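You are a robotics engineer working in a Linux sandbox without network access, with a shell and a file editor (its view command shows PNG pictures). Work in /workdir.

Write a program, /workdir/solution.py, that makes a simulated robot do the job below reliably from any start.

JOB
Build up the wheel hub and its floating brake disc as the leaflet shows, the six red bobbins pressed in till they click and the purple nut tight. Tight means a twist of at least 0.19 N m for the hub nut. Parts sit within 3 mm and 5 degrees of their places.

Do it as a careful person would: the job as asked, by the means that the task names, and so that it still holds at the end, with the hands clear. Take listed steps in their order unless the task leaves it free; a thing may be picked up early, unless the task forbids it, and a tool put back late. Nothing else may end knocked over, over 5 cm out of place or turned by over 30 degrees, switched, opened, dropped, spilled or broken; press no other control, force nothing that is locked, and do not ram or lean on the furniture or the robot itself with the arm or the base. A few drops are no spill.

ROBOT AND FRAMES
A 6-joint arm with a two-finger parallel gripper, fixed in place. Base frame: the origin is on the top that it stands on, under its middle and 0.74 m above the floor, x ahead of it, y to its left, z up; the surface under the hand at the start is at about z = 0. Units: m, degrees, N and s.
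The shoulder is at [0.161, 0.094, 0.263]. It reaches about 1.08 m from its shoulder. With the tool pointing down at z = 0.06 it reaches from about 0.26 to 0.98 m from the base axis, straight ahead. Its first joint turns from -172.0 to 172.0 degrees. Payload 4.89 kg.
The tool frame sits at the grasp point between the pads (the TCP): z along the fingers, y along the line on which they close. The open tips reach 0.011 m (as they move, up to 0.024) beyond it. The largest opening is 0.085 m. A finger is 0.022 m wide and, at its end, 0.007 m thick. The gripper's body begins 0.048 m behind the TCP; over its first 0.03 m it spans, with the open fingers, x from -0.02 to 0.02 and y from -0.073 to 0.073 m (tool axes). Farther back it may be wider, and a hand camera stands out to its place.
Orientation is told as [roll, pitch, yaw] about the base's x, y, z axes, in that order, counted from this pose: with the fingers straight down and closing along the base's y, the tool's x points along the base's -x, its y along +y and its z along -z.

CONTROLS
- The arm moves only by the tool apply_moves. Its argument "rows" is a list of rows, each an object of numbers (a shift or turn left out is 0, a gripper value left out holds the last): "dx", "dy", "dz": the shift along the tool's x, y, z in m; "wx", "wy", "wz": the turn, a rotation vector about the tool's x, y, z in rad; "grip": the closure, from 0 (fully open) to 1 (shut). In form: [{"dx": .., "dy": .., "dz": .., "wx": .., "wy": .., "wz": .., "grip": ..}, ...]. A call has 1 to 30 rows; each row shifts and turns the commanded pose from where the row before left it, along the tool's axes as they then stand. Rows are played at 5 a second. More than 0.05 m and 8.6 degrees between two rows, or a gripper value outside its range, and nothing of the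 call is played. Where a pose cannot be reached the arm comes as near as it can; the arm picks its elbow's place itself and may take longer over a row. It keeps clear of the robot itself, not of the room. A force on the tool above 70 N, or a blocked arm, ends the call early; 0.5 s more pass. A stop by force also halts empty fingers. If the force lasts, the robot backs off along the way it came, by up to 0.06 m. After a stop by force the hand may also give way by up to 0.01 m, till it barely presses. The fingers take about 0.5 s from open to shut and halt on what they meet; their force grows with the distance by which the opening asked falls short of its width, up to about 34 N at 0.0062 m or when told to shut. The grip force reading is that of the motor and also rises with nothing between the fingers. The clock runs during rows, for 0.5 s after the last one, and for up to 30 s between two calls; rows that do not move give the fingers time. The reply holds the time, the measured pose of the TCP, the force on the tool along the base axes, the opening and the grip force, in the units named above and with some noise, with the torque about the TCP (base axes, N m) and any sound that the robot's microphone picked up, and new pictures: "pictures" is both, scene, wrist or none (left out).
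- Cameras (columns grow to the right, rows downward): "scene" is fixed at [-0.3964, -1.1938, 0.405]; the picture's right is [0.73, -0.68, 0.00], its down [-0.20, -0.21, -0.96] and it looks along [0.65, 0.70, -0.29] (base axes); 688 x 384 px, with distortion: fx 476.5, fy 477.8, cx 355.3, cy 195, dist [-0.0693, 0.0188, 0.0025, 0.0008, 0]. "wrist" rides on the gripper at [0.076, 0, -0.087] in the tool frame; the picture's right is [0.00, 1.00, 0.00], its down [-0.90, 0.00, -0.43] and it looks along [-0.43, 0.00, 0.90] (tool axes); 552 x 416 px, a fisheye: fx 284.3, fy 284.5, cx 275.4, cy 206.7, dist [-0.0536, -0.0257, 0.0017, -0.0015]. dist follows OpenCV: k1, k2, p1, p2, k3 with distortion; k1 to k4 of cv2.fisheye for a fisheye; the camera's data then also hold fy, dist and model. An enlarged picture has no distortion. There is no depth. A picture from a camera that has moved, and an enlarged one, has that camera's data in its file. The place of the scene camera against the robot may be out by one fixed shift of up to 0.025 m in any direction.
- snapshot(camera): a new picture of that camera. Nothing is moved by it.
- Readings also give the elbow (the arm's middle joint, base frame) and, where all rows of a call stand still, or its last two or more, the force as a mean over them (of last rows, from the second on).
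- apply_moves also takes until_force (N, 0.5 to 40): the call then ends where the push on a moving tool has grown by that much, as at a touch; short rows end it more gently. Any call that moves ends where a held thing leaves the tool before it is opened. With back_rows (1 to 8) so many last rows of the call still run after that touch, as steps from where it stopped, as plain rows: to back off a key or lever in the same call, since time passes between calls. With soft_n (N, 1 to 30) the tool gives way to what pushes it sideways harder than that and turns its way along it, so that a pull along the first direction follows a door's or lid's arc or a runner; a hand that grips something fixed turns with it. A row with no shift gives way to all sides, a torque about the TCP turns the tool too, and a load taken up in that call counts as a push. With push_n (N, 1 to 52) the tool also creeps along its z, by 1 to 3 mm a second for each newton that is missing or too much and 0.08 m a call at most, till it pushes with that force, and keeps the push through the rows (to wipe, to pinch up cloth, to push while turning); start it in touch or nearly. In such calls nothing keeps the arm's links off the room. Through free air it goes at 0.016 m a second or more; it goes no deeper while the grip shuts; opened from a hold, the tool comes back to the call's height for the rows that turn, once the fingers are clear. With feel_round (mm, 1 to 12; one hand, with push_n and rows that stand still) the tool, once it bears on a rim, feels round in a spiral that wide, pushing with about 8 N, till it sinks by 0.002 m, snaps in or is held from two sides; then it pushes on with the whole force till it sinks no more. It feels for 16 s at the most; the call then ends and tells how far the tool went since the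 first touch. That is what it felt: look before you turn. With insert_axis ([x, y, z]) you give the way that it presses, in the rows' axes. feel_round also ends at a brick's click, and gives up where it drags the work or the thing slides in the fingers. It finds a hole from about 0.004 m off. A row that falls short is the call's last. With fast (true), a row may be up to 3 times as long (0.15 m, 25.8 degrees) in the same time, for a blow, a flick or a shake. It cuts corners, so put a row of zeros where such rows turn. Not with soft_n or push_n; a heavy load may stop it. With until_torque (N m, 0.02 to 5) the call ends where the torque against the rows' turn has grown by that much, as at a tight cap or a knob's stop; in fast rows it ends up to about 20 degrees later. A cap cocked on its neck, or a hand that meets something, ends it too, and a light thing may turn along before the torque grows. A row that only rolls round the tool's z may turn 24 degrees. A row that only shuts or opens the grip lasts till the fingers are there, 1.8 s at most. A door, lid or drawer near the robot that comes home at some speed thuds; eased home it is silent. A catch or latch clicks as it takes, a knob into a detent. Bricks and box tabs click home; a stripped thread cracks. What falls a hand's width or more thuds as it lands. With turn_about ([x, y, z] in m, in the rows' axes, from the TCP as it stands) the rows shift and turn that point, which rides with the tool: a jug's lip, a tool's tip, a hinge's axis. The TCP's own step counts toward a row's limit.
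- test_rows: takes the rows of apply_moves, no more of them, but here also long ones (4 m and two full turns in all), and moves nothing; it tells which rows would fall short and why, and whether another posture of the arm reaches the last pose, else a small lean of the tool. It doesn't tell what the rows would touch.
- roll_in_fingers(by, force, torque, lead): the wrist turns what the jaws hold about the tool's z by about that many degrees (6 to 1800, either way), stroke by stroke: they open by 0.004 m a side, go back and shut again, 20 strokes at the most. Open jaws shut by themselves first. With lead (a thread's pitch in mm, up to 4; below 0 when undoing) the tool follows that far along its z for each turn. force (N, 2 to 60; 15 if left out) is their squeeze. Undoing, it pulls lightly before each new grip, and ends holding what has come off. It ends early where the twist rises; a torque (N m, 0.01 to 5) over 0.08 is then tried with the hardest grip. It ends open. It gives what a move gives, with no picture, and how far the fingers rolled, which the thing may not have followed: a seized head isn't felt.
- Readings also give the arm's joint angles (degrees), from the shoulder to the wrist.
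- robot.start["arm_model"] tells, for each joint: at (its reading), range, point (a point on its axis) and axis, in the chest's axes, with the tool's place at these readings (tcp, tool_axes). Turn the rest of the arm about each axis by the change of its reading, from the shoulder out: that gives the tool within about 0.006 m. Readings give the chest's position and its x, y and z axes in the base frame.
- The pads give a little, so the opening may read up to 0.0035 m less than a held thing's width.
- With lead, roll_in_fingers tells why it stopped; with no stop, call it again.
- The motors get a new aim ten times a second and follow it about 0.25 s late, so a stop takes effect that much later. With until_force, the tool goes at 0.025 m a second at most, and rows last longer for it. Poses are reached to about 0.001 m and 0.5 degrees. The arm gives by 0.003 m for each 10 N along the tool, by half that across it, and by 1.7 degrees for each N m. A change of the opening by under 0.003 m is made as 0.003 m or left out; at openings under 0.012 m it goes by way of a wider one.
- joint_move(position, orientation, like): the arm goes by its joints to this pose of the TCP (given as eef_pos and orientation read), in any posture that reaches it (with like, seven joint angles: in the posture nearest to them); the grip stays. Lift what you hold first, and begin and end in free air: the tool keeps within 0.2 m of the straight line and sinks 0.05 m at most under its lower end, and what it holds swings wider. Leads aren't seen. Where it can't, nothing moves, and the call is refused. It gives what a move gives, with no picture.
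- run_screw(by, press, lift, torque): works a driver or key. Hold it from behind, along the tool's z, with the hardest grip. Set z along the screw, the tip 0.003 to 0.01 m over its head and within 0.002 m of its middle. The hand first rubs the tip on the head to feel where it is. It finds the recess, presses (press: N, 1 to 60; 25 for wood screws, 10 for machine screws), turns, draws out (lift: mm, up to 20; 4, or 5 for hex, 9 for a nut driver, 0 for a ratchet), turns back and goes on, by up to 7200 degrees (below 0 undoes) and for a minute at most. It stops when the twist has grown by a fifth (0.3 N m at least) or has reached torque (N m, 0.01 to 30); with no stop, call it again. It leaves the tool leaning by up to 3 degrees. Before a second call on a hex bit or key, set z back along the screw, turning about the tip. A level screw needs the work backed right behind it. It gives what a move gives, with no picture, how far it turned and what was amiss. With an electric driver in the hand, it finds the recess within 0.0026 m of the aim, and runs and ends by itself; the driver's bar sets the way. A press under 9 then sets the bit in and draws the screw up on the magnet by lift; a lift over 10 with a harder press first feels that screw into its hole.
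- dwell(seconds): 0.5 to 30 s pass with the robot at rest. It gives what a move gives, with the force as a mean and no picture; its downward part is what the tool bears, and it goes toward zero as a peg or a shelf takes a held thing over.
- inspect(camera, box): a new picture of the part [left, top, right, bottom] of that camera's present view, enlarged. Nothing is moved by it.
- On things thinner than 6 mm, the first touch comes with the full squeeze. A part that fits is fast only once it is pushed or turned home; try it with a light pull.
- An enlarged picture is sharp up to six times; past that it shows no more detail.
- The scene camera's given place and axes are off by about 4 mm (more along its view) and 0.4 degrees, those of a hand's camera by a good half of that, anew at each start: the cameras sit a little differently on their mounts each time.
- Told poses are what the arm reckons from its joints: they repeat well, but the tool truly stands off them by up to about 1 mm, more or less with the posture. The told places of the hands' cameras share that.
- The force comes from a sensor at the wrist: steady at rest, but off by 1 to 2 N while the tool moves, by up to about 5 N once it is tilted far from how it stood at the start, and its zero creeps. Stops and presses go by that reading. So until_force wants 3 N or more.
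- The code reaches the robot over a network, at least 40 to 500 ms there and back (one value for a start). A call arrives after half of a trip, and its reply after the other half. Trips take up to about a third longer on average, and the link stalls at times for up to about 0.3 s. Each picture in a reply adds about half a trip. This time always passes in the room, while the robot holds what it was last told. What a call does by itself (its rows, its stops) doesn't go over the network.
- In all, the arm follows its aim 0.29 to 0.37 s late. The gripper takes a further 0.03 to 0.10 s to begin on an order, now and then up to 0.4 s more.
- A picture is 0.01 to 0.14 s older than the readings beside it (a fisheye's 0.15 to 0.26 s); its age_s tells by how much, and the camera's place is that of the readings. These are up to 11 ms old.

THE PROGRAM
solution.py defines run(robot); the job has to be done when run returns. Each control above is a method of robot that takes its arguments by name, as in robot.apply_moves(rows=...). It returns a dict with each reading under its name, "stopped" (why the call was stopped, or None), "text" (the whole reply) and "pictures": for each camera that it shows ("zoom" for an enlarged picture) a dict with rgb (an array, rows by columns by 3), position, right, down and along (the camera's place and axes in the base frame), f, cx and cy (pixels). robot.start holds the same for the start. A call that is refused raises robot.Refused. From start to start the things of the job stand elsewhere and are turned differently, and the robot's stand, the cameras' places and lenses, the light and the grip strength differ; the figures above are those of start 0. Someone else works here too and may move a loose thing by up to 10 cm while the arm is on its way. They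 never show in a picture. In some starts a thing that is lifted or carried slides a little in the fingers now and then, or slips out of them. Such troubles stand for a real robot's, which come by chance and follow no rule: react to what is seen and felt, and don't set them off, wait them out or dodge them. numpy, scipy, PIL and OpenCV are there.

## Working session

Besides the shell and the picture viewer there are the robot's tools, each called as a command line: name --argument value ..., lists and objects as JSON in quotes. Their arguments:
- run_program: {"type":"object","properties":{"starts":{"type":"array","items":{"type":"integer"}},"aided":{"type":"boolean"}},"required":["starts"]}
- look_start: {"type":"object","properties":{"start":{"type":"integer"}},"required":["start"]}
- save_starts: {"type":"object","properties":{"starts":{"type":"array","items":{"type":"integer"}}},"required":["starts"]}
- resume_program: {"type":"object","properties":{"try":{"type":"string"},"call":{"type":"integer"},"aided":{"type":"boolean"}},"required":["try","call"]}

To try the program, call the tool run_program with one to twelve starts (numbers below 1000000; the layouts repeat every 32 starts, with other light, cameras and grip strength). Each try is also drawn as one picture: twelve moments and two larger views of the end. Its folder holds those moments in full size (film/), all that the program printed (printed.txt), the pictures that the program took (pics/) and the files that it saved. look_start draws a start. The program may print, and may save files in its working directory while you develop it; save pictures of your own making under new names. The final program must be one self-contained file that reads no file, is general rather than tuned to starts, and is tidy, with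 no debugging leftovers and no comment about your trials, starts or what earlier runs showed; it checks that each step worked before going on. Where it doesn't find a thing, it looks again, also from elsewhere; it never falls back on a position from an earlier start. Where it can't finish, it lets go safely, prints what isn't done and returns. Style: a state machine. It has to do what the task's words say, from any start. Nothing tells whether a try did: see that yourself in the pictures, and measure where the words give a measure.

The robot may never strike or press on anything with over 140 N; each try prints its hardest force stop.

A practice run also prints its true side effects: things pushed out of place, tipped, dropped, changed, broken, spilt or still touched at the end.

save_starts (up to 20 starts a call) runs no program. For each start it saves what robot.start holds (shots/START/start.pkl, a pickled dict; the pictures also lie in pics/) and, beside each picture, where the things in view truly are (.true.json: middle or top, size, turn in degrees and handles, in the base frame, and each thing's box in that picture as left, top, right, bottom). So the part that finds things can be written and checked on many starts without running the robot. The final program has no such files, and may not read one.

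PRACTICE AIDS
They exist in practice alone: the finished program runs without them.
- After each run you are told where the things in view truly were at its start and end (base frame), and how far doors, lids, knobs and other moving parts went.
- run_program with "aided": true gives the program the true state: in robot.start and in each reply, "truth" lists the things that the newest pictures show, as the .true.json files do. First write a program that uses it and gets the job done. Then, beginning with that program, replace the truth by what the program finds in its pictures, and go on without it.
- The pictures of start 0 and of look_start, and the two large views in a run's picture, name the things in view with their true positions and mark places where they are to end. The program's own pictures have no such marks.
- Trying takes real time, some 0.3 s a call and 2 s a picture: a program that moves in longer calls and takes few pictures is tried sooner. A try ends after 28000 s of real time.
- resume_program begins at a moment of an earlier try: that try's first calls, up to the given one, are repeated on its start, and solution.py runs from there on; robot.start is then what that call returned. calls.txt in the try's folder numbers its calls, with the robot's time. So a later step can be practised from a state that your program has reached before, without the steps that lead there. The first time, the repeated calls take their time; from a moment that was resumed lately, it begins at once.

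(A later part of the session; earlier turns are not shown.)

run_program --starts '[352,353,354,355,356,357,358,359,360,361,362,363]' --aided false

```text
start 352: the program ran to its end; ended at 1468 s after 682 calls; force stops 0; side effects: none; picture: runs/060_start352/film.png
truly, at the start (base frame, m): disc carrier middle [0.257, -0.612, 0.01], turned -72.0 degrees; floating brake disc middle [0.248, -0.293, 0.024], turned -73.0 degrees; toothed ring middle [-0.027, -0.582, 0.005], turned 69.0 degrees; wheel bearing middle [0.388, -0.808, 0.005], turned 41.0 degrees; bearing spacer middle [0.188, -0.911, 0.008], turned 169.0 degrees; wheel bearing middle [0.024, -0.714, 0.005], turned -151.0 degrees; disc bobbin middle [0.128, -0.507, 0.01], turned 147.0 degrees; disc bobbin middle [0.146, -0.589, 0.01], turned 12.0 degrees; disc bobbin middle [0.329, -0.478, 0.01], turned 77.0 degrees; disc bobbin middle [0.12, -0.64, 0.01], turned -86.0 degrees; disc bobbin middle [0.031, -0.23, 0.01], turned -100.0 degrees; disc bobbin middle [0.024, -0.412, 0.01], turned -24.0 degrees; hub nut middle [0.127, -0.805, 0.006], turned -169.0 degrees; leaflet middle [0.489, -0.46, 0.133], turned -90.0 degrees; disc rest middle [0.248, -0.293, 0.011], turned -81.0 degrees; bobbin board middle [0.08, -0.46, 0.009], turned -90.0 degrees
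truly, at the end (base frame, m): disc carrier middle [0.23, -0.46, 0.046], turned -90.0 degrees; floating brake disc middle [0.23, -0.46, 0.043], turned -30.0 degrees; toothed ring middle [0.23, -0.46, 0.06], turned 70.0 degrees; wheel bearing middle [0.23, -0.46, 0.094], turned 41.0 degrees; bearing spacer middle [0.23, -0.46, 0.082], turned 169.0 degrees; wheel bearing middle [0.23, -0.46, 0.069], turned -151.0 degrees; disc bobbin middle [0.175, -0.429, 0.045], turned 147.0 degrees; disc bobbin middle [0.23, -0.523, 0.045], turned 12.0 degrees; disc bobbin middle [0.284, -0.429, 0.045], turned 46.0 degrees; disc bobbin middle [0.176, -0.492, 0.045], turned -86.0 degrees; disc bobbin middle [0.23, -0.397, 0.045], turned -67.0 degrees; disc bobbin middle [0.285, -0.492, 0.045], turned 5.0 degrees; hub nut middle [0.23, -0.46, 0.106], turned -162.0 degrees; leaflet middle [0.489, -0.46, 0.133], turned -90.0 degrees; disc rest middle [0.248, -0.293, 0.011], turned -81.0 degrees; bobbin board middle [0.08, -0.46, 0.009], turned -90.0 degrees
examine: the spacer is not where it was seen | The hub is built up: all six bobbins have clicked

start 353: the program ran to its end; ended at 1337 s after 595 calls; force stops 0; side effects: none; picture: runs/060_start353/film.png
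truly, at the start (base frame, m): disc carrier middle [0.668, -0.133, 0.01], turned 29.0 degrees; floating brake disc middle [0.341, 0.106, 0.024], turned -45.0 degrees; toothed ring middle [0.708, -0.281, 0.005], turned 121.0 degrees; wheel bearing middle [0.879, -0.328, 0.005], turned -91.0 degrees; bearing spacer middle [0.893, -0.17, 0.008], turned -133.0 degrees; wheel bearing middle [0.78, -0.364, 0.005], turned -22.0 degrees; disc bobbin middle [0.422, -0.013, 0.01], turned -75.0 degrees; disc bobbin middle [0.533, -0.204, 0.01], turned -11.0 degrees; disc bobbin middle [0.456, -0.056, 0.018], turned -131.0 degrees; disc bobbin middle [0.572, -0.246, 0.01], turned 88.0 degrees; disc bobbin middle [0.501, -0.317, 0.01], turned 38.0 degrees; disc bobbin middle [0.762, -0.249, 0.01], turned -125.0 degrees; hub nut middle [0.665, -0.374, 0.006], turned -137.0 degrees; leaflet middle [0.706, 0.126, 0.133], turned -45.0 degrees; disc rest middle [0.341, 0.106, 0.011], turned -53.0 degrees; bobbin board middle [0.417, -0.163, 0.009], turned -45.0 degrees
truly, at the end (base frame, m): disc carrier middle [0.523, -0.057, 0.046], turned 75.0 degrees; floating brake disc middle [0.523, -0.057, 0.043], turned -45.0 degrees; toothed ring middle [0.523, -0.057, 0.06], turned 124.0 degrees; wheel bearing middle [0.523, -0.056, 0.094], turned -91.0 degrees; bearing spacer middle [0.523, -0.057, 0.082], turned -131.0 degrees; wheel bearing middle [0.524, -0.057, 0.069], turned -23.0 degrees; disc bobbin middle [0.54, 0.004, 0.045], turned -25.0 degrees; disc bobbin middle [0.507, -0.117, 0.045], turned -11.0 degrees; disc bobbin middle [0.479, -0.012, 0.045], turned -146.0 degrees; disc bobbin middle [0.568, -0.101, 0.045], turned 87.0 degrees; disc bobbin middle [0.462, -0.073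, 0.045], turned 38.0 degrees; disc bobbin middle [0.584, -0.041, 0.045], turned -80.0 degrees; hub nut middle [0.523, -0.057, 0.106], turned -132.0 degrees; leaflet middle [0.706, 0.126, 0.133], turned -45.0 degrees; bobbin board middle [0.417, -0.163, 0.009], turned -45.0 degrees; disc rest middle [0.341, 0.106, 0.011], turned -53.0 degrees
examine: the bobbin is not where it was seen | The hub is built up: all six bobbins have clicked

start 354: the program ran to its end; ended at 1500 s after 628 calls; force stops 0; side effects: none; picture: runs/060_start354/film.png
truly, at the start (base frame, m): disc carrier middle [0.391, -0.734, 0.01], turned -77.0 degrees; floating brake disc middle [0.299, -0.143, 0.024], turned -76.0 degrees; toothed ring middle [0.302, -0.579, 0.005], turned -84.0 degrees; wheel bearing middle [0.12, -0.81, 0.005], turned 172.0 degrees; bearing spacer middle [0.321, -0.924, 0.008], turned 150.0 degrees; wheel bearing middle [0.228, -0.857, 0.005], turned -76.0 degrees; disc bobbin middle [0.444, -0.483, 0.01], turned -130.0 degrees; disc bobbin middle [0.107, -0.39, 0.01], turned 96.0 degrees; disc bobbin middle [0.102, -0.718, 0.01], turned 76.0 degrees; disc bobbin middle [0.115, -0.594, 0.01], turned 21.0 degrees; disc bobbin middle [0.148, -0.702, 0.01], turned 89.0 degrees; disc bobbin middle [0.322, -0.344, 0.01], turned -25.0 degrees; hub nut middle [0.529, -0.77, 0.006], turned 45.0 degrees; bobbin board middle [0.18, -0.46, 0.009], turned -90.0 degrees; leaflet middle [0.589, -0.46, 0.133], turned -90.0 degrees; disc rest middle [0.299, -0.143, 0.011], turned -84.0 degrees
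truly, at the end (base frame, m): disc carrier middle [0.33, -0.46, 0.046], turned -90.0 degrees; floating brake disc middle [0.33, -0.46, 0.043], turned -30.0 degrees; toothed ring middle [0.33, -0.46, 0.06], turned -76.0 degrees; wheel bearing middle [0.33, -0.46, 0.069], turned 173.0 degrees; bearing spacer middle [0.33, -0.46, 0.082], turned 151.0 degrees; wheel bearing middle [0.33, -0.46, 0.094], turned -75.0 degrees; disc bobbin middle [0.384, -0.492, 0.045], turned -131.0 degrees; disc bobbin middle [0.275, -0.428, 0.045], turned 117.0 degrees; disc bobbin middle [0.385, -0.429, 0.045], turned 76.0 degrees; disc bobbin middle [0.275, -0.491, 0.045], turned 5.0 degrees; disc bobbin middle [0.329, -0.523, 0.045], turned 88.0 degrees; disc bobbin middle [0.33, -0.397, 0.045], turned -25.0 degrees; hub nut middle [0.33, -0.46, 0.106], turned 44.0 degrees; bobbin board middle [0.18, -0.46, 0.009], turned -90.0 degrees
The hub is built up: all six bobbins have clicked

start 355: the program ran to its end; ended at 1202 s after 596 calls; force stops 0; side effects: none; picture: runs/060_start355/film.png
truly, at the start (base frame, m): disc carrier middle [0.64, -0.17, 0.01], turned -25.0 degrees; floating brake disc middle [0.302, 0.087, 0.024], turned -44.0 degrees; toothed ring middle [0.666, -0.415, 0.005], turned 175.0 degrees; wheel bearing middle [0.393, -0.376, 0.005], turned 12.0 degrees; bearing spacer middle [0.743, -0.27, 0.008], turned 55.0 degrees; wheel bearing middle [0.782, -0.448, 0.005], turned 69.0 degrees; disc bobbin middle [0.261, -0.21, 0.01], turned -92.0 degrees; disc bobbin middle [0.432, -0.004, 0.01], turned -42.0 degrees; disc bobbin middle [0.527, -0.042, 0.018], turned -13.0 degrees; disc bobbin middle [0.525, -0.371, 0.01], turned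 -147.0 degrees; disc bobbin middle [0.627, -0.326, 0.01], turned -104.0 degrees; disc bobbin middle [0.516, -0.233, 0.01], turned 99.0 degrees; hub nut middle [0.948, -0.238, 0.006], turned 142.0 degrees; leaflet middle [0.671, 0.091, 0.133], turned -45.0 degrees; disc rest middle [0.302, 0.087, 0.011], turned -52.0 degrees
truly, at the end (base frame, m): disc carrier middle [0.488, -0.092, 0.046], turned -45.0 degrees; floating brake disc middle [0.488, -0.092, 0.043], turned 15.0 degrees; toothed ring middle [0.488, -0.092, 0.06], turned 179.0 degrees; wheel bearing middle [0.488, -0.092, 0.069], turned 12.0 degrees; bearing spacer middle [0.488, -0.092, 0.082], turned 57.0 degrees; wheel bearing middle [0.488, -0.092, 0.094], turned 70.0 degrees; disc bobbin middle [0.427, -0.109, 0.045], turned -66.0 degrees; disc bobbin middle [0.443, -0.048, 0.045], turned 67.0 degrees; disc bobbin middle [0.504, -0.031, 0.045], turned -13.0 degrees; disc bobbin middle [0.549, -0.075, 0.045], turned -147.0 degrees; disc bobbin middle [0.533, -0.136, 0.045], turned -104.0 degrees; disc bobbin middle [0.472, -0.153, 0.045], turned 99.0 degrees; hub nut middle [0.488, -0.092, 0.106], turned 154.0 degrees; bobbin board middle [0.382, -0.198, 0.009], turned -45.0 degrees; disc rest middle [0.302, 0.087, 0.011], turned -52.0 degrees
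The hub is built up: all six bobbins have clicked

start 356: the program ran to its end; ended at 1470 s after 729 calls; force stops 0; side effects: none; picture: runs/060_start356/film.png
truly, at the start (base frame, m): disc carrier middle [0.343, -0.665, 0.01], turned -74.0 degrees; floating brake disc middle [0.271, -0.149, 0.024], turned -87.0 degrees; toothed ring middle [0.04, -0.56, 0.005], turned 127.0 degrees; wheel bearing middle [0.142, -0.713, 0.005], turned -79.0 degrees; bearing spacer middle [0.108, -0.842, 0.008], turned 8.0 degrees; wheel bearing middle [0.406, -0.865, 0.005], turned 179.0 degrees; disc bobbin middle [0.22, -0.35, 0.01], turned 55.0 degrees; disc bobbin middle [0.188, -0.58, 0.01], turned 120.0 degrees; disc bobbin middle [0.069, -0.422, 0.01], turned -101.0 degrees; disc bobbin middle [0.088, -0.752, 0.009], turned 34.0 degrees; disc bobbin middle [0.408, -0.435, 0.01], turned -31.0 degrees; disc bobbin middle [0.047, -0.379, 0.01], turned 107.0 degrees; hub nut middle [0.268, -0.914, 0.006], turned -58.0 degrees; bobbin board middle [0.13, -0.46, 0.009], turned -90.0 degrees; disc rest middle [0.271, -0.149, 0.011], turned -95.0 degrees; leaflet middle [0.539, -0.46, 0.133], turned -90.0 degrees
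truly, at the end (base frame, m): disc carrier middle [0.28, -0.46, 0.046], turned -90.0 degrees; floating brake disc middle [0.28, -0.46, 0.043], turned -30.0 degrees; toothed ring middle [0.28, -0.46, 0.06], turned 106.0 degrees; wheel bearing middle [0.28, -0.46, 0.069], turned -78.0 degrees; bearing spacer middle [0.28, -0.46, 0.082], turned 8.0 degrees; wheel bearing middle [0.28, -0.46, 0.094], turned -180.0 degrees; disc bobbin middle [0.335, -0.429, 0.045], turned 54.0 degrees; disc bobbin middle [0.226, -0.492, 0.045], turned 120.0 degrees; disc bobbin middle [0.226, -0.429, 0.045], turned -100.0 degrees; disc bobbin middle [0.28, -0.523, 0.045], turned 71.0 degrees; disc bobbin middle [0.335, -0.492, 0.045], turned -32.0 degrees; disc bobbin middle [0.28, -0.397, 0.045], turned -32.0 degrees; hub nut middle [0.28, -0.46, 0.106], turned -62.0 degrees; leaflet middle [0.539, -0.46, 0.133], turned -90.0 degrees; bobbin board middle [0.13, -0.46, 0.009], turned -90.0 degrees; disc rest middle [0.271, -0.149, 0.011], turned -95.0 degrees
examine: the bobbin is not where it was seen | pick: the fingers did not get hold of the toothed r | The hub is built up: all six bobbins have clicked

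start 357: the program ran to its end; ended at 1488 s after 667 calls; force stops 0; side effects: none; picture: runs/060_start357/film.png
truly, at the start (base frame, m): disc carrier middle [0.651, -0.208, 0.01], turned -54.0 degrees; floating brake disc middle [0.322, 0.153, 0.024], turned -62.0 degrees; toothed ring middle [0.544, -0.443, 0.005], turned 32.0 degrees; wheel bearing middle [0.672, -0.466, 0.005], turned -175.0 degrees; bearing spacer middle [0.6, -0.339, 0.008], turned 96.0 degrees; wheel bearing middle [0.861, -0.191, 0.005], turned -12.0 degrees; disc bobbin middle [0.361, -0.18, 0.01], turned 5.0 degrees; disc bobbin middle [0.379, -0.042, 0.01], turned 63.0 degrees; disc bobbin middle [0.602, 0.04, 0.01], turned -25.0 degrees; disc bobbin middle [0.466, -0.033, 0.018], turned 103.0 degrees; disc bobbin middle [0.504, -0.346, 0.01], turned -165.0 degrees; disc bobbin middle [0.622, -0.016, 0.01], turned -92.0 degrees; hub nut middle [0.882, -0.372, 0.006], turned 33.0 degrees; bobbin board middle [0.417, -0.163, 0.009], turned -45.0 degrees
truly, at the end (base frame, m): disc carrier middle [0.523, -0.057, 0.046], turned -45.0 degrees; floating brake disc middle [0.523, -0.057, 0.043], turned 15.0 degrees; toothed ring middle [0.544, -0.443, 0.005], turned 32.0 degrees; wheel bearing middle [0.672, -0.466, 0.005], turned -175.0 degrees; bearing spacer middle [0.6, -0.339, 0.008], turned 96.0 degrees; wheel bearing middle [0.861, -0.191, 0.005], turned -12.0 degrees; disc bobbin middle [0.507, -0.117, 0.045], turned 4.0 degrees; disc bobbin middle [0.462, -0.073, 0.045], turned 62.0 degrees; disc bobbin middle [0.54, 0.004, 0.045], turned -26.0 degrees; disc bobbin middle [0.556, 0.412, 0.009], turned -108.0 degrees; disc bobbin middle [0.584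, -0.04, 0.045], turned -166.0 degrees; disc bobbin middle [0.568, -0.101, 0.045], turned -93.0 degrees; hub nut middle [0.882, -0.372, 0.006], turned 33.0 degrees; bobbin board middle [0.417, -0.163, 0.009], turned -45.0 degrees; disc rest middle [0.322, 0.153, 0.011], turned -70.0 degrees; leaflet middle [0.706, 0.126, 0.133], turned -45.0 degrees
e the bobbin | approach: there is no way to take the bobbin | approach: there is no way to take the bobbin | approach: there is no way to take the bobbin | approach: there is no way to take the bobbin | approach: there is no way to take the bobbin | Not finished: there is no way to take the bobbin.

start 358: the program ran to its end; ended at 1322 s after 613 calls; force stops 0; side effects: none; picture: runs/060_start358/film.png
truly, at the start (base frame, m): disc carrier middle [0.445, -0.587, 0.01], turned -78.0 degrees; floating brake disc middle [0.289, -0.078, 0.024], turned -107.0 degrees; toothed ring middle [0.063, -0.48, 0.005], turned 97.0 degrees; wheel bearing middle [0.302, -0.702, 0.005], turned -5.0 degrees; bearing spacer middle [0.131, -0.72, 0.008], turned -171.0 degrees; wheel bearing middle [0.485, -0.729, 0.005], turned 147.0 degrees; disc bobbin middle [0.335, -0.24, 0.008], turned 156.0 degrees; disc bobbin middle [0.399, -0.335, 0.018], turned 94.0 degrees; disc bobbin middle [0.264, -0.485, 0.01], turned 169.0 degrees; disc bobbin middle [0.258, -0.542, 0.01], turned 115.0 degrees; disc bobbin middle [0.141, -0.563, 0.01], turned 81.0 degrees; disc bobbin middle [0.294, -0.41, 0.018], turned 24.0 degrees; hub nut middle [0.061, -0.611, 0.006], turned 43.0 degrees
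truly, at the end (base frame, m): disc carrier middle [0.33, -0.36, 0.046], turned -90.0 degrees; floating brake disc middle [0.33, -0.36, 0.043], turned -90.0 degrees; toothed ring middle [0.33, -0.36, 0.06], turned 103.0 degrees; wheel bearing middle [0.33, -0.36, 0.069], turned -5.0 degrees; bearing spacer middle [0.33, -0.36, 0.082], turned -171.0 degrees; wheel bearing middle [0.33, -0.36, 0.094], turned 146.0 degrees; disc bobbin middle [0.385, -0.329, 0.045], turned 61.0 degrees; disc bobbin middle [0.33, -0.297, 0.045], turned 95.0 degrees; disc bobbin middle [0.33, -0.423, 0.045], turned 169.0 degrees; disc bobbin middle [0.276, -0.392, 0.045], turned 114.0 degrees; disc bobbin middle [0.276, -0.329, 0.045], turned 82.0 degrees; disc bobbin middle [0.385, -0.392, 0.045], turned 25.0 degrees; hub nut middle [0.33, -0.36, 0.106], turned 79.0 degrees; bobbin board middle [0.18, -0.36, 0.009], turned -90.0 degrees; disc rest middle [0.29, -0.078, 0.011], turned -115.0 degrees; leaflet middle [0.56, -0.265, 0.133], turned -87.0 degrees
carry: the brake disc slipped out of the fingers | The hub is built up: all six bobbins have clicked

start 359: the program ran to its end; ended at 1800 s after 788 calls; force stops 0; side effects: none; picture: runs/060_start359/film.png
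truly, at the start (base frame, m): disc carrier middle [0.395, -0.599, 0.01], turned -96.0 degrees; floating brake disc middle [0.293, -0.123, 0.024], turned -106.0 degrees; toothed ring middle [0.021, -0.482, 0.005], turned -105.0 degrees; wheel bearing middle [0.443, -0.347, 0.005], turned -71.0 degrees; bearing spacer middle [0.112, -0.747, 0.008], turned 20.0 degrees; wheel bearing middle [0.263, -0.729, 0.005], turned 79.0 degrees; disc bobbin middle [0.29, -0.304, 0.01], turned -106.0 degrees; disc bobbin middle [0.245, -0.521, 0.01], turned -99.0 degrees; disc bobbin middle [0.194, -0.738, 0.01], turned -47.0 degrees; disc bobbin middle [0.266, -0.706, 0.02], turned 39.0 degrees; disc bobbin middle [0.276, -0.563, 0.01], turned -166.0 degrees; disc bobbin middle [0.126, -0.319, 0.01], turned 116.0 degrees; hub nut middle [0.397, -0.768, 0.006], turned -33.0 degrees; bobbin board middle [0.18, -0.41, 0.009], turned -90.0 degrees
truly, at the end (base frame, m): disc carrier middle [0.33, -0.41, 0.046], turned -90.0 degrees; floating brake disc middle [0.33, -0.41, 0.043], turned -30.0 degrees; toothed ring middle [0.33, -0.41, 0.06], turned -109.0 degrees; wheel bearing middle [0.33, -0.41, 0.094], turned -75.0 degrees; bearing spacer middle [0.33, -0.41, 0.082], turned 36.0 degrees; wheel bearing middle [0.33, -0.41, 0.069], turned 78.0 degrees; disc bobbin middle [0.33, -0.347, 0.045], turned -106.0 degrees; disc bobbin middle [0.385, -0.441, 0.045], turned -97.0 degrees; disc bobbin middle [0.384, -0.378, 0.045], turned -31.0 degrees; disc bobbin middle [0.276, -0.442, 0.045], turned 42.0 degrees; disc bobbin middle [0.33, -0.473, 0.045], turned 117.0 degrees; disc bobbin middle [0.275, -0.379, 0.045], turned 115.0 degrees; hub nut middle [0.33, -0.41, 0.106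], turned -28.0 degrees; leaflet middle [0.589, -0.41, 0.133], turned -90.0 degrees; bobbin board middle [0.18, -0.409, 0.009], turned -90.0 degrees; disc rest middle [0.293, -0.123, 0.011], turned -114.0 degrees
lift: the bearing slipped out of the fingers | carry: the carrier slipped out of the fingers | The hub is built up: all six bobbins have clicked

start 360: the program ran to its end; ended at 1601 s after 739 calls; force stops 0; side effects: none; picture: runs/060_start360/film.png
truly, at the start (base frame, m): disc carrier middle [0.401, -0.596, 0.01], turned 80.0 degrees; floating brake disc middle [0.235, -0.037, 0.024], turned -91.0 degrees; toothed ring middle [0.264, -0.767, 0.005], turned 120.0 degrees; wheel bearing middle [0.35, -0.435, 0.005], turned 42.0 degrees; bearing spacer middle [0.218, -0.546, 0.008], turned -46.0 degrees; wheel bearing middle [0.374, -0.794, 0.005], turned 36.0 degrees; disc bobbin middle [0.274, -0.376, 0.018], turned 154.0 degrees; disc bobbin middle [0.129, -0.225, 0.01], turned 149.0 degrees; disc bobbin middle [0.282, -0.175, 0.01], turned 118.0 degrees; disc bobbin middle [0.281, -0.425, 0.01], turned 89.0 degrees; disc bobbin middle [0.122, -0.374, 0.01], turned 146.0 degrees; disc bobbin middle [0.109, -0.576, 0.01], turned 59.0 degrees; hub nut middle [0.57, -0.698, 0.006], turned -161.0 degrees; leaflet middle [0.589, -0.31, 0.133], turned -90.0 degrees; bobbin board middle [0.18, -0.31, 0.009], turned -90.0 degrees
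truly, at the end (base frame, m): disc carrier middle [0.33, -0.31, 0.046], turned 30.0 degrees; floating brake disc middle [0.33, -0.31, 0.043], turned -150.0 degrees; toothed ring middle [0.33, -0.31, 0.06], turned 124.0 degrees; wheel bearing middle [0.33, -0.31, 0.069], turned 41.0 degrees; bearing spacer middle [0.33, -0.31, 0.082], turned -47.0 degrees; wheel bearing middle [0.33, -0.31, 0.094], turned 35.0 degrees; disc bobbin middle [0.33, -0.373, 0.045], turned 154.0 degrees; disc bobbin middle [0.384, -0.279, 0.045], turned 150.0 degrees; disc bobbin middle [0.33, -0.247, 0.045], turned 105.0 degrees; disc bobbin middle [0.275, -0.341, 0.045], turned -117.0 degrees; disc bobbin middle [0.384, -0.342, 0.045], turned -142.0 degrees; disc bobbin middle [0.275, -0.278, 0.045], turned 14.0 degrees; hub nut middle [0.33, -0.31, 0.106], turned -147.0 degrees; leaflet middle [0.589, -0.31, 0.133], turned -90.0 degrees; bobbin board middle [0.18, -0.31, 0.009], turned -90.0 degrees; disc rest middle [0.235, -0.037, 0.011], turned -99.0 degrees
pick: the fingers did not get hold of the bobbin | pick: the bobbin is no longer where it was | The hub is built up: all six bobbins have clicked

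start 361: the program ran to its end; ended at 1566 s after 731 calls; force stops 0; side effects: none; picture: runs/060_start361/film.png
truly, at the start (base frame, m): disc carrier middle [0.68, -0.203, 0.01], turned -96.0 degrees; floating brake disc middle [0.334, 0.109, 0.024], turned -64.0 degrees; toothed ring middle [0.442, -0.032, 0.005], turned -33.0 degrees; wheel bearing middle [0.475, -0.394, 0.005], turned 144.0 degrees; bearing spacer middle [0.729, -0.383, 0.008], turned 160.0 degrees; wheel bearing middle [0.636, -0.477, 0.005], turned -68.0 degrees; disc bobbin middle [0.357, -0.297, 0.01], turned 2.0 degrees; disc bobbin middle [0.482, -0.392, 0.008], turned -27.0 degrees; disc bobbin middle [0.379, -0.226, 0.01], turned 87.0 degrees; disc bobbin middle [0.306, -0.279, 0.01], turned -101.0 degrees; disc bobbin middle [0.556, -0.023, 0.018], turned 120.0 degrees; disc bobbin middle [0.647, -0.015, 0.01], turned -101.0 degrees; hub nut middle [1.008, -0.222, 0.006], turned -108.0 degrees; disc rest middle [0.334, 0.109, 0.011], turned -72.0 degrees; leaflet middle [0.777, 0.049, 0.133], turned -45.0 degrees; bobbin board middle [0.453, -0.198, 0.009], turned -45.0 degrees
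truly, at the end (base frame, m): disc carrier middle [0.559, -0.092, 0.046], turned -45.0 degrees; floating brake disc middle [0.559, -0.092, 0.043], turned 15.0 degrees; toothed ring middle [0.559, -0.092, 0.06], turned -38.0 degrees; wheel bearing middle [0.559, -0.092, 0.069], turned 148.0 degrees; bearing spacer middle [0.559, -0.092, 0.082], turned 160.0 degrees; wheel bearing middle [0.559, -0.092, 0.094], turned -66.0 degrees; disc bobbin middle [0.542, -0.153, 0.045], turned 46.0 degrees; disc bobbin middle [0.603, -0.136, 0.045], turned -31.0 degrees; disc bobbin middle [0.498, -0.108, 0.045], turned 88.0 degrees; disc bobbin middle [0.575, -0.031, 0.045], turned -101.0 degrees; disc bobbin middle [0.514, -0.047, 0.045], turned 120.0 degrees; disc bobbin middle [0.619, -0.075, 0.045], turned 170.0 degrees; hub nut middle [0.559, -0.092, 0.106], turned -98.0 degrees; bobbin board middle [0.453, -0.198, 0.009], turned -45.0 degrees; disc rest middle [0.335, 0.109, 0.011], turned -72.0 degrees; leaflet middle [0.777, 0.049, 0.133], turned -45.0 degrees
examine: the bobbin is not where it was seen | The hub is built up: all six bobbins have clicked

start 362: the program ran to its end; ended at 1170 s after 543 calls; force stops 0; side effects: none; picture: runs/060_start362/film.png
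truly, at the start (base frame, m): disc carrier middle [0.668, -0.182, 0.01], turned 118.0 degrees; floating brake disc middle [0.32, 0.049, 0.024], turned -50.0 degrees; toothed ring middle [0.626, -0.352, 0.005], turned -157.0 degrees; wheel bearing middle [0.511, -0.463, 0.005], turned 102.0 degrees; bearing spacer middle [0.85, -0.18, 0.008], turned -140.0 degrees; wheel bearing middle [0.795, -0.351, 0.005], turned 40.0 degrees; disc bobbin middle [0.315, -0.218, 0.01], turned 106.0 degrees; disc bobbin middle [0.364, -0.352, 0.01], turned 158.0 degrees; disc bobbin middle [0.726, -0.308, 0.01], turned -27.0 degrees; disc bobbin middle [0.563, -0.261, 0.01], turned 87.0 degrees; disc bobbin middle [0.488, -0.38, 0.01], turned -157.0 degrees; disc bobbin middle [0.61, -0.474, 0.01], turned 38.0 degrees; hub nut middle [0.953, -0.358, 0.006], turned 169.0 degrees; bobbin board middle [0.417, -0.233, 0.009], turned -45.0 degrees
truly, at the end (base frame, m): disc carrier middle [0.523, -0.127, 0.046], turned 75.0 degrees; floating brake disc middle [0.524, -0.127, 0.043], turned 15.0 degrees; toothed ring middle [0.523, -0.127, 0.06], turned -164.0 degrees; wheel bearing middle [0.523, -0.127, 0.069], turned 102.0 degrees; bearing spacer middle [0.523, -0.128, 0.082], turned -139.0 degrees; wheel bearing middle [0.524, -0.127, 0.094], turned 41.0 degrees; disc bobbin middle [0.463, -0.143, 0.045], turned 90.0 degrees; disc bobbin middle [0.479, -0.083, 0.045], turned 158.0 degrees; disc bobbin middle [0.584, -0.111, 0.045], turned -28.0 degrees; disc bobbin middle [0.507, -0.188, 0.045], turned 86.0 degrees; disc bobbin middle [0.568, -0.172, 0.045], turned -158.0 degrees; disc bobbin middle [0.54, -0.067, 0.045], turned 37.0 degrees; hub nut middle [0.523, -0.127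, 0.106], turned -174.0 degrees; leaflet middle [0.706, 0.056, 0.133], turned -45.0 degrees; bobbin board middle [0.417, -0.233, 0.009], turned -45.0 degrees; disc rest middle [0.32, 0.049, 0.011], turned -58.0 degrees
The hub is built up: all six bobbins have clicked

start 363: the program ran to its end; ended at 1302 s after 609 calls; force stops 0; side effects: none; picture: runs/060_start363/film.png
truly, at the start (base frame, m): disc carrier middle [0.093, 0.627, 0.01], turned 102.0 degrees; floating brake disc middle [0.102, 0.25, 0.024], turned 90.0 degrees; toothed ring middle [0.238, 0.725, 0.005], turned 8.0 degrees; wheel bearing middle [0.115, 0.824, 0.005], turned 66.0 degrees; bearing spacer middle [-0.042, 0.897, 0.008], turned 171.0 degrees; wheel bearing middle [0.351, 0.786, 0.005], turned -149.0 degrees; disc bobbin middle [0.277, 0.254, 0.01], turned 51.0 degrees; disc bobbin middle [0.219, 0.581, 0.01], turned -113.0 degrees; disc bobbin middle [0.33, 0.599, 0.01], turned 168.0 degrees; disc bobbin middle [0.174, 0.424, 0.018], turned -97.0 degrees; disc bobbin middle [0.068, 0.507, 0.018], turned 152.0 degrees; disc bobbin middle [0.151, 0.745, 0.01], turned 130.0 degrees; hub nut middle [0.019, 0.792, 0.006], turned 68.0 degrees; leaflet middle [-0.139, 0.46, 0.133], turned 90.0 degrees; bobbin board middle [0.27, 0.46, 0.009], turned 90.0 degrees
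truly, at the end (base frame, m): disc carrier middle [0.12, 0.46, 0.046], turned 90.0 degrees; floating brake disc middle [0.121, 0.46, 0.043], turned 30.0 degrees; toothed ring middle [0.12, 0.46, 0.06], turned 1.0 degrees; wheel bearing middle [0.12, 0.46, 0.069], turned 66.0 degrees; bearing spacer middle [0.12, 0.46, 0.082], turned 172.0 degrees; wheel bearing middle [0.12, 0.46, 0.094], turned -149.0 degrees; disc bobbin middle [0.175, 0.428, 0.046], turned 51.0 degrees; disc bobbin middle [0.175, 0.491, 0.046], turned -114.0 degrees; disc bobbin middle [0.121, 0.523, 0.046], turned 167.0 degrees; disc bobbin middle [0.12, 0.397, 0.046], turned -143.0 degrees; disc bobbin middle [0.066, 0.429, 0.046], turned 152.0 degrees; disc bobbin middle [0.066, 0.492, 0.046], turned 130.0 degrees; hub nut middle [0.12, 0.46, 0.106], turned 82.0 degrees; bobbin board middle [0.27, 0.46, 0.009], turned 90.0 degrees; disc rest middle [0.102, 0.25, 0.011], turned 82.0 degrees
The hub is built up: all six bobbins have clicked
```

```bash
cd /workdir; python3 my/health.py '060_*'; grep -n "Hitch" runs/060_start357/dev.txt | head -3; sed -n 1,60p runs/060_start357/dev.txt | cut -c1-150
```

```text
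060_start352 low13 park6 press6/6@27 roll-T surv2 srch0 F: fit: rec.spac.17 rec.spac.00
060_start353 low13 park2 press6/6@25 roll-T surv2 srch0 F: fit: rec.bobb.00 rec.bobb.00
060_start354 low13 park4 press6/6@31 roll-T surv1 srch0 F: fit:
060_start355 low13 park3 press6/6@26 roll-T surv1 srch0 F: fit:
060_start356 low13 park5 press6/6@25 roll-T surv3 srch0 F: #529appr.toot18 fit: rec.bobb.00 rec.bobb.00
060_start357 low7 park3 press5/5@32 roll surv9 srch3 F: fit:
060_start358 low13 park3 press6/6@28 roll-T surv2 srch0 F: fit:
060_start359 low13 park6 press6/6@31 roll--T surv3 srch2 F: fit:
060_start360 low13 park6 press6/6@28 roll-T surv3 srch0 F: fit: rec.bobb.53 ref.bobb.48 rec.bobb.54
060_start361 low13 park7 press6/6@24 roll-T surv2 srch0 F: fit: rec.bobb.00 rec.bobb.00
060_start362 low13 park1 press6/6@32 roll-T surv1 srch0 F: fit:
060_start363 low13 park2 press6/6@27 roll-T surv1 srch0 F: fit:
42:Hitch in carry: the carrier slipped out of the fingers
67:Hitch in carry: the brake disc has turned in the fingers
164:Hitch in approach: there is no way to take the bobbin
#0 0s seek_hub 
#5 6s survey 
#24 38s calibrate 
   hub (522.9,-57.2,0.2)y45.1t0.0 mount [-1.6  0.6  3.1] [-0.02 -0.01  0.14]
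#40 82s take_stock 
   carr[650,-208,0] brak[321,153,22] bobb[503,-347,0] bobb[601,39,0] bobb[361,-181,0] bobb[621,-17,0] bobb[465,-33,0] bobb[379,-41,0] toot[544,-442,0]
   leaflet (161.0,0.6,0.0)y-0.4t0.0 bobbin board (-149.6,0.9,0.0)y-0.0t0.0 disc rest (6.5,290.9,0.0)y65.4t0.0
#40 82s examine bobbin
   rec bobb (465.8,-34.0,7.9)y-0.0t0.1 d=[0.8,-0.8,7.7] a=0.1 s=0.91
#46 115s approach bobbin
   park lean 0 yaw -15 open 31 cost 14
   ref bobb (465.6,-33.6,7.9)y-0.0t0.0 d=[-0.2,0.4,0.0] a=0.0 s=0.82
#53 132s carry bobbin
   ref bobb (494.3,112.1,28.3)y-0.0t0.5 d=[0.3,-0.5,-0.8] a=0.5 s=0.82
#56 136s park bobbin
   left at (494.6,112.2,-0.9)y-0.0t0.5 goal (494.3,112.5,0.2)y-0.0t0.0
#60 146s examine bobbin
   rec bobb (621.3,-16.9,0.2)y-0.0t0.2 d=[0.3,0.2,0.0] a=0.2 s=0.84
#67 159s approach bobbin
   park lean 0 yaw 60 open 31 cost 0
   ref bobb (621.3,-16.8,0.2)y-0.0t0.0 d=[0.0,0.1,0.0] a=0.0 s=0.88
#74 174s carry bobbin
   ref bobb (692.7,-85.6,28.6)y-0.0t0.2 d=[0.0,0.4,-0.8] a=0.2 s=0.82
#77 177s park bobbin
   left at (692.6,-85.6,-0.7)y-0.0t0.2 goal (692.7,-85.1,0.2)y-0.0t0.0
#81 188s examine bobbin
   rec bobb (601.9,39.2,-0.0)y-0.0t0.0 d=[0.9,0.3,-0.2] a=0.0 s=0.86
#88 200s approach bobbin
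   park lean 0 yaw -0 open 31 cost 0
   ref bobb (602.0,39.4,-0.0)y-0.0t0.0 d=[0.1,0.2,0.0] a=0.0 s=0.78
#98 219s carry bobbin
   ref bobb (451.0,294.6,29.8)y-0.0t0.0 d=[0.3,-0.1,-0.2] a=0.0 s=0.85
#101 225s park bobbin
   left at (451.5,296.0,-0.5)y-0.0t0.2 goal (451.4,296.2,0.2)y-0.0t0.0
#105 236s examine carrier
   rec carr (651.0,-208.8,0.6)y-53.8t0.1 d=[0.5,-0.7,0.4] a=0.1 s=0.84
#112 250s approach carrier
   fit lean 0 yaw -264 open 68 cost 0
   ref carr (651.4,-208.8,0.6)y-53.8t0.0 d=[0.4,0.0,0.0] a=0.0 s=0.81
#120 266s carry carrier
      #122 p=[0.6225, -0.1779, 0.1629] F=[0.3, 0.2, 0.0] M=[-0.01, 0.04, -0.01] stopped in row 11: the held thing left the tool; the commanded pose is
Hitch in carry: the carrier slipped out of the fingers
#123 271s recover carrier
#124 275s survey carrier
#143 305s take_stock carrier
   carr[643,-206,0] brak[322,151,22] bobb[505,-349,0] bobb[361,-181,0] bobb[693,-87,0] bobb[453,297,0] bobb[379,-43,0] bobb[497,113,0] toot[544,-444,0
   leaflet (164.2,-0.4,0.0)y-0.2t0.0 bobbin board (-150.6,-0.2,0.0)y0.0t0.0 disc rest (5.5,289.9,0.0)y65.2t0.0
#143 305s examine carrier
   rec carr (642.4,-205.4,0.8)y-53.8t0.0 d=[-0.3,0.7,0.6] a=0.0 s=0.85
#149 330s approach carrier
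   fit lean 0 yaw -24 open 68 cost 0
   ref carr (642.4,-205.3,0.8)y-53.8t0.0 d=[0.0,0.1,0.0] a=0.0 s=0.74
#156 343s carry carrier
   ref carr (522.2,-59.3,121.1)y-44.9t0.5 d=[-0.6,-1.6,0.1] a=0.3 s=0.69
#159 349s lower carrier
      #167 p=[0.5235, -0.0565, 0.0691] F=[-1.2, 0.1, -2.0] M=[-0.04, -0.08, -0.01] stopped in row 10: the force on the tool changed by as much as was 
   left at (523.0,-57.2,38.2)y-44.9t0.2 goal (522.9,-57.2,36.2)y-44.9t0.0
#169 371s examine carrier
   rec carr (522.9,-56.9,36.1)y-45.0t0.2 d=[-0.0,0.3,-2.1] a=0.4 s=0.86
#176 380s examine brake disc
```

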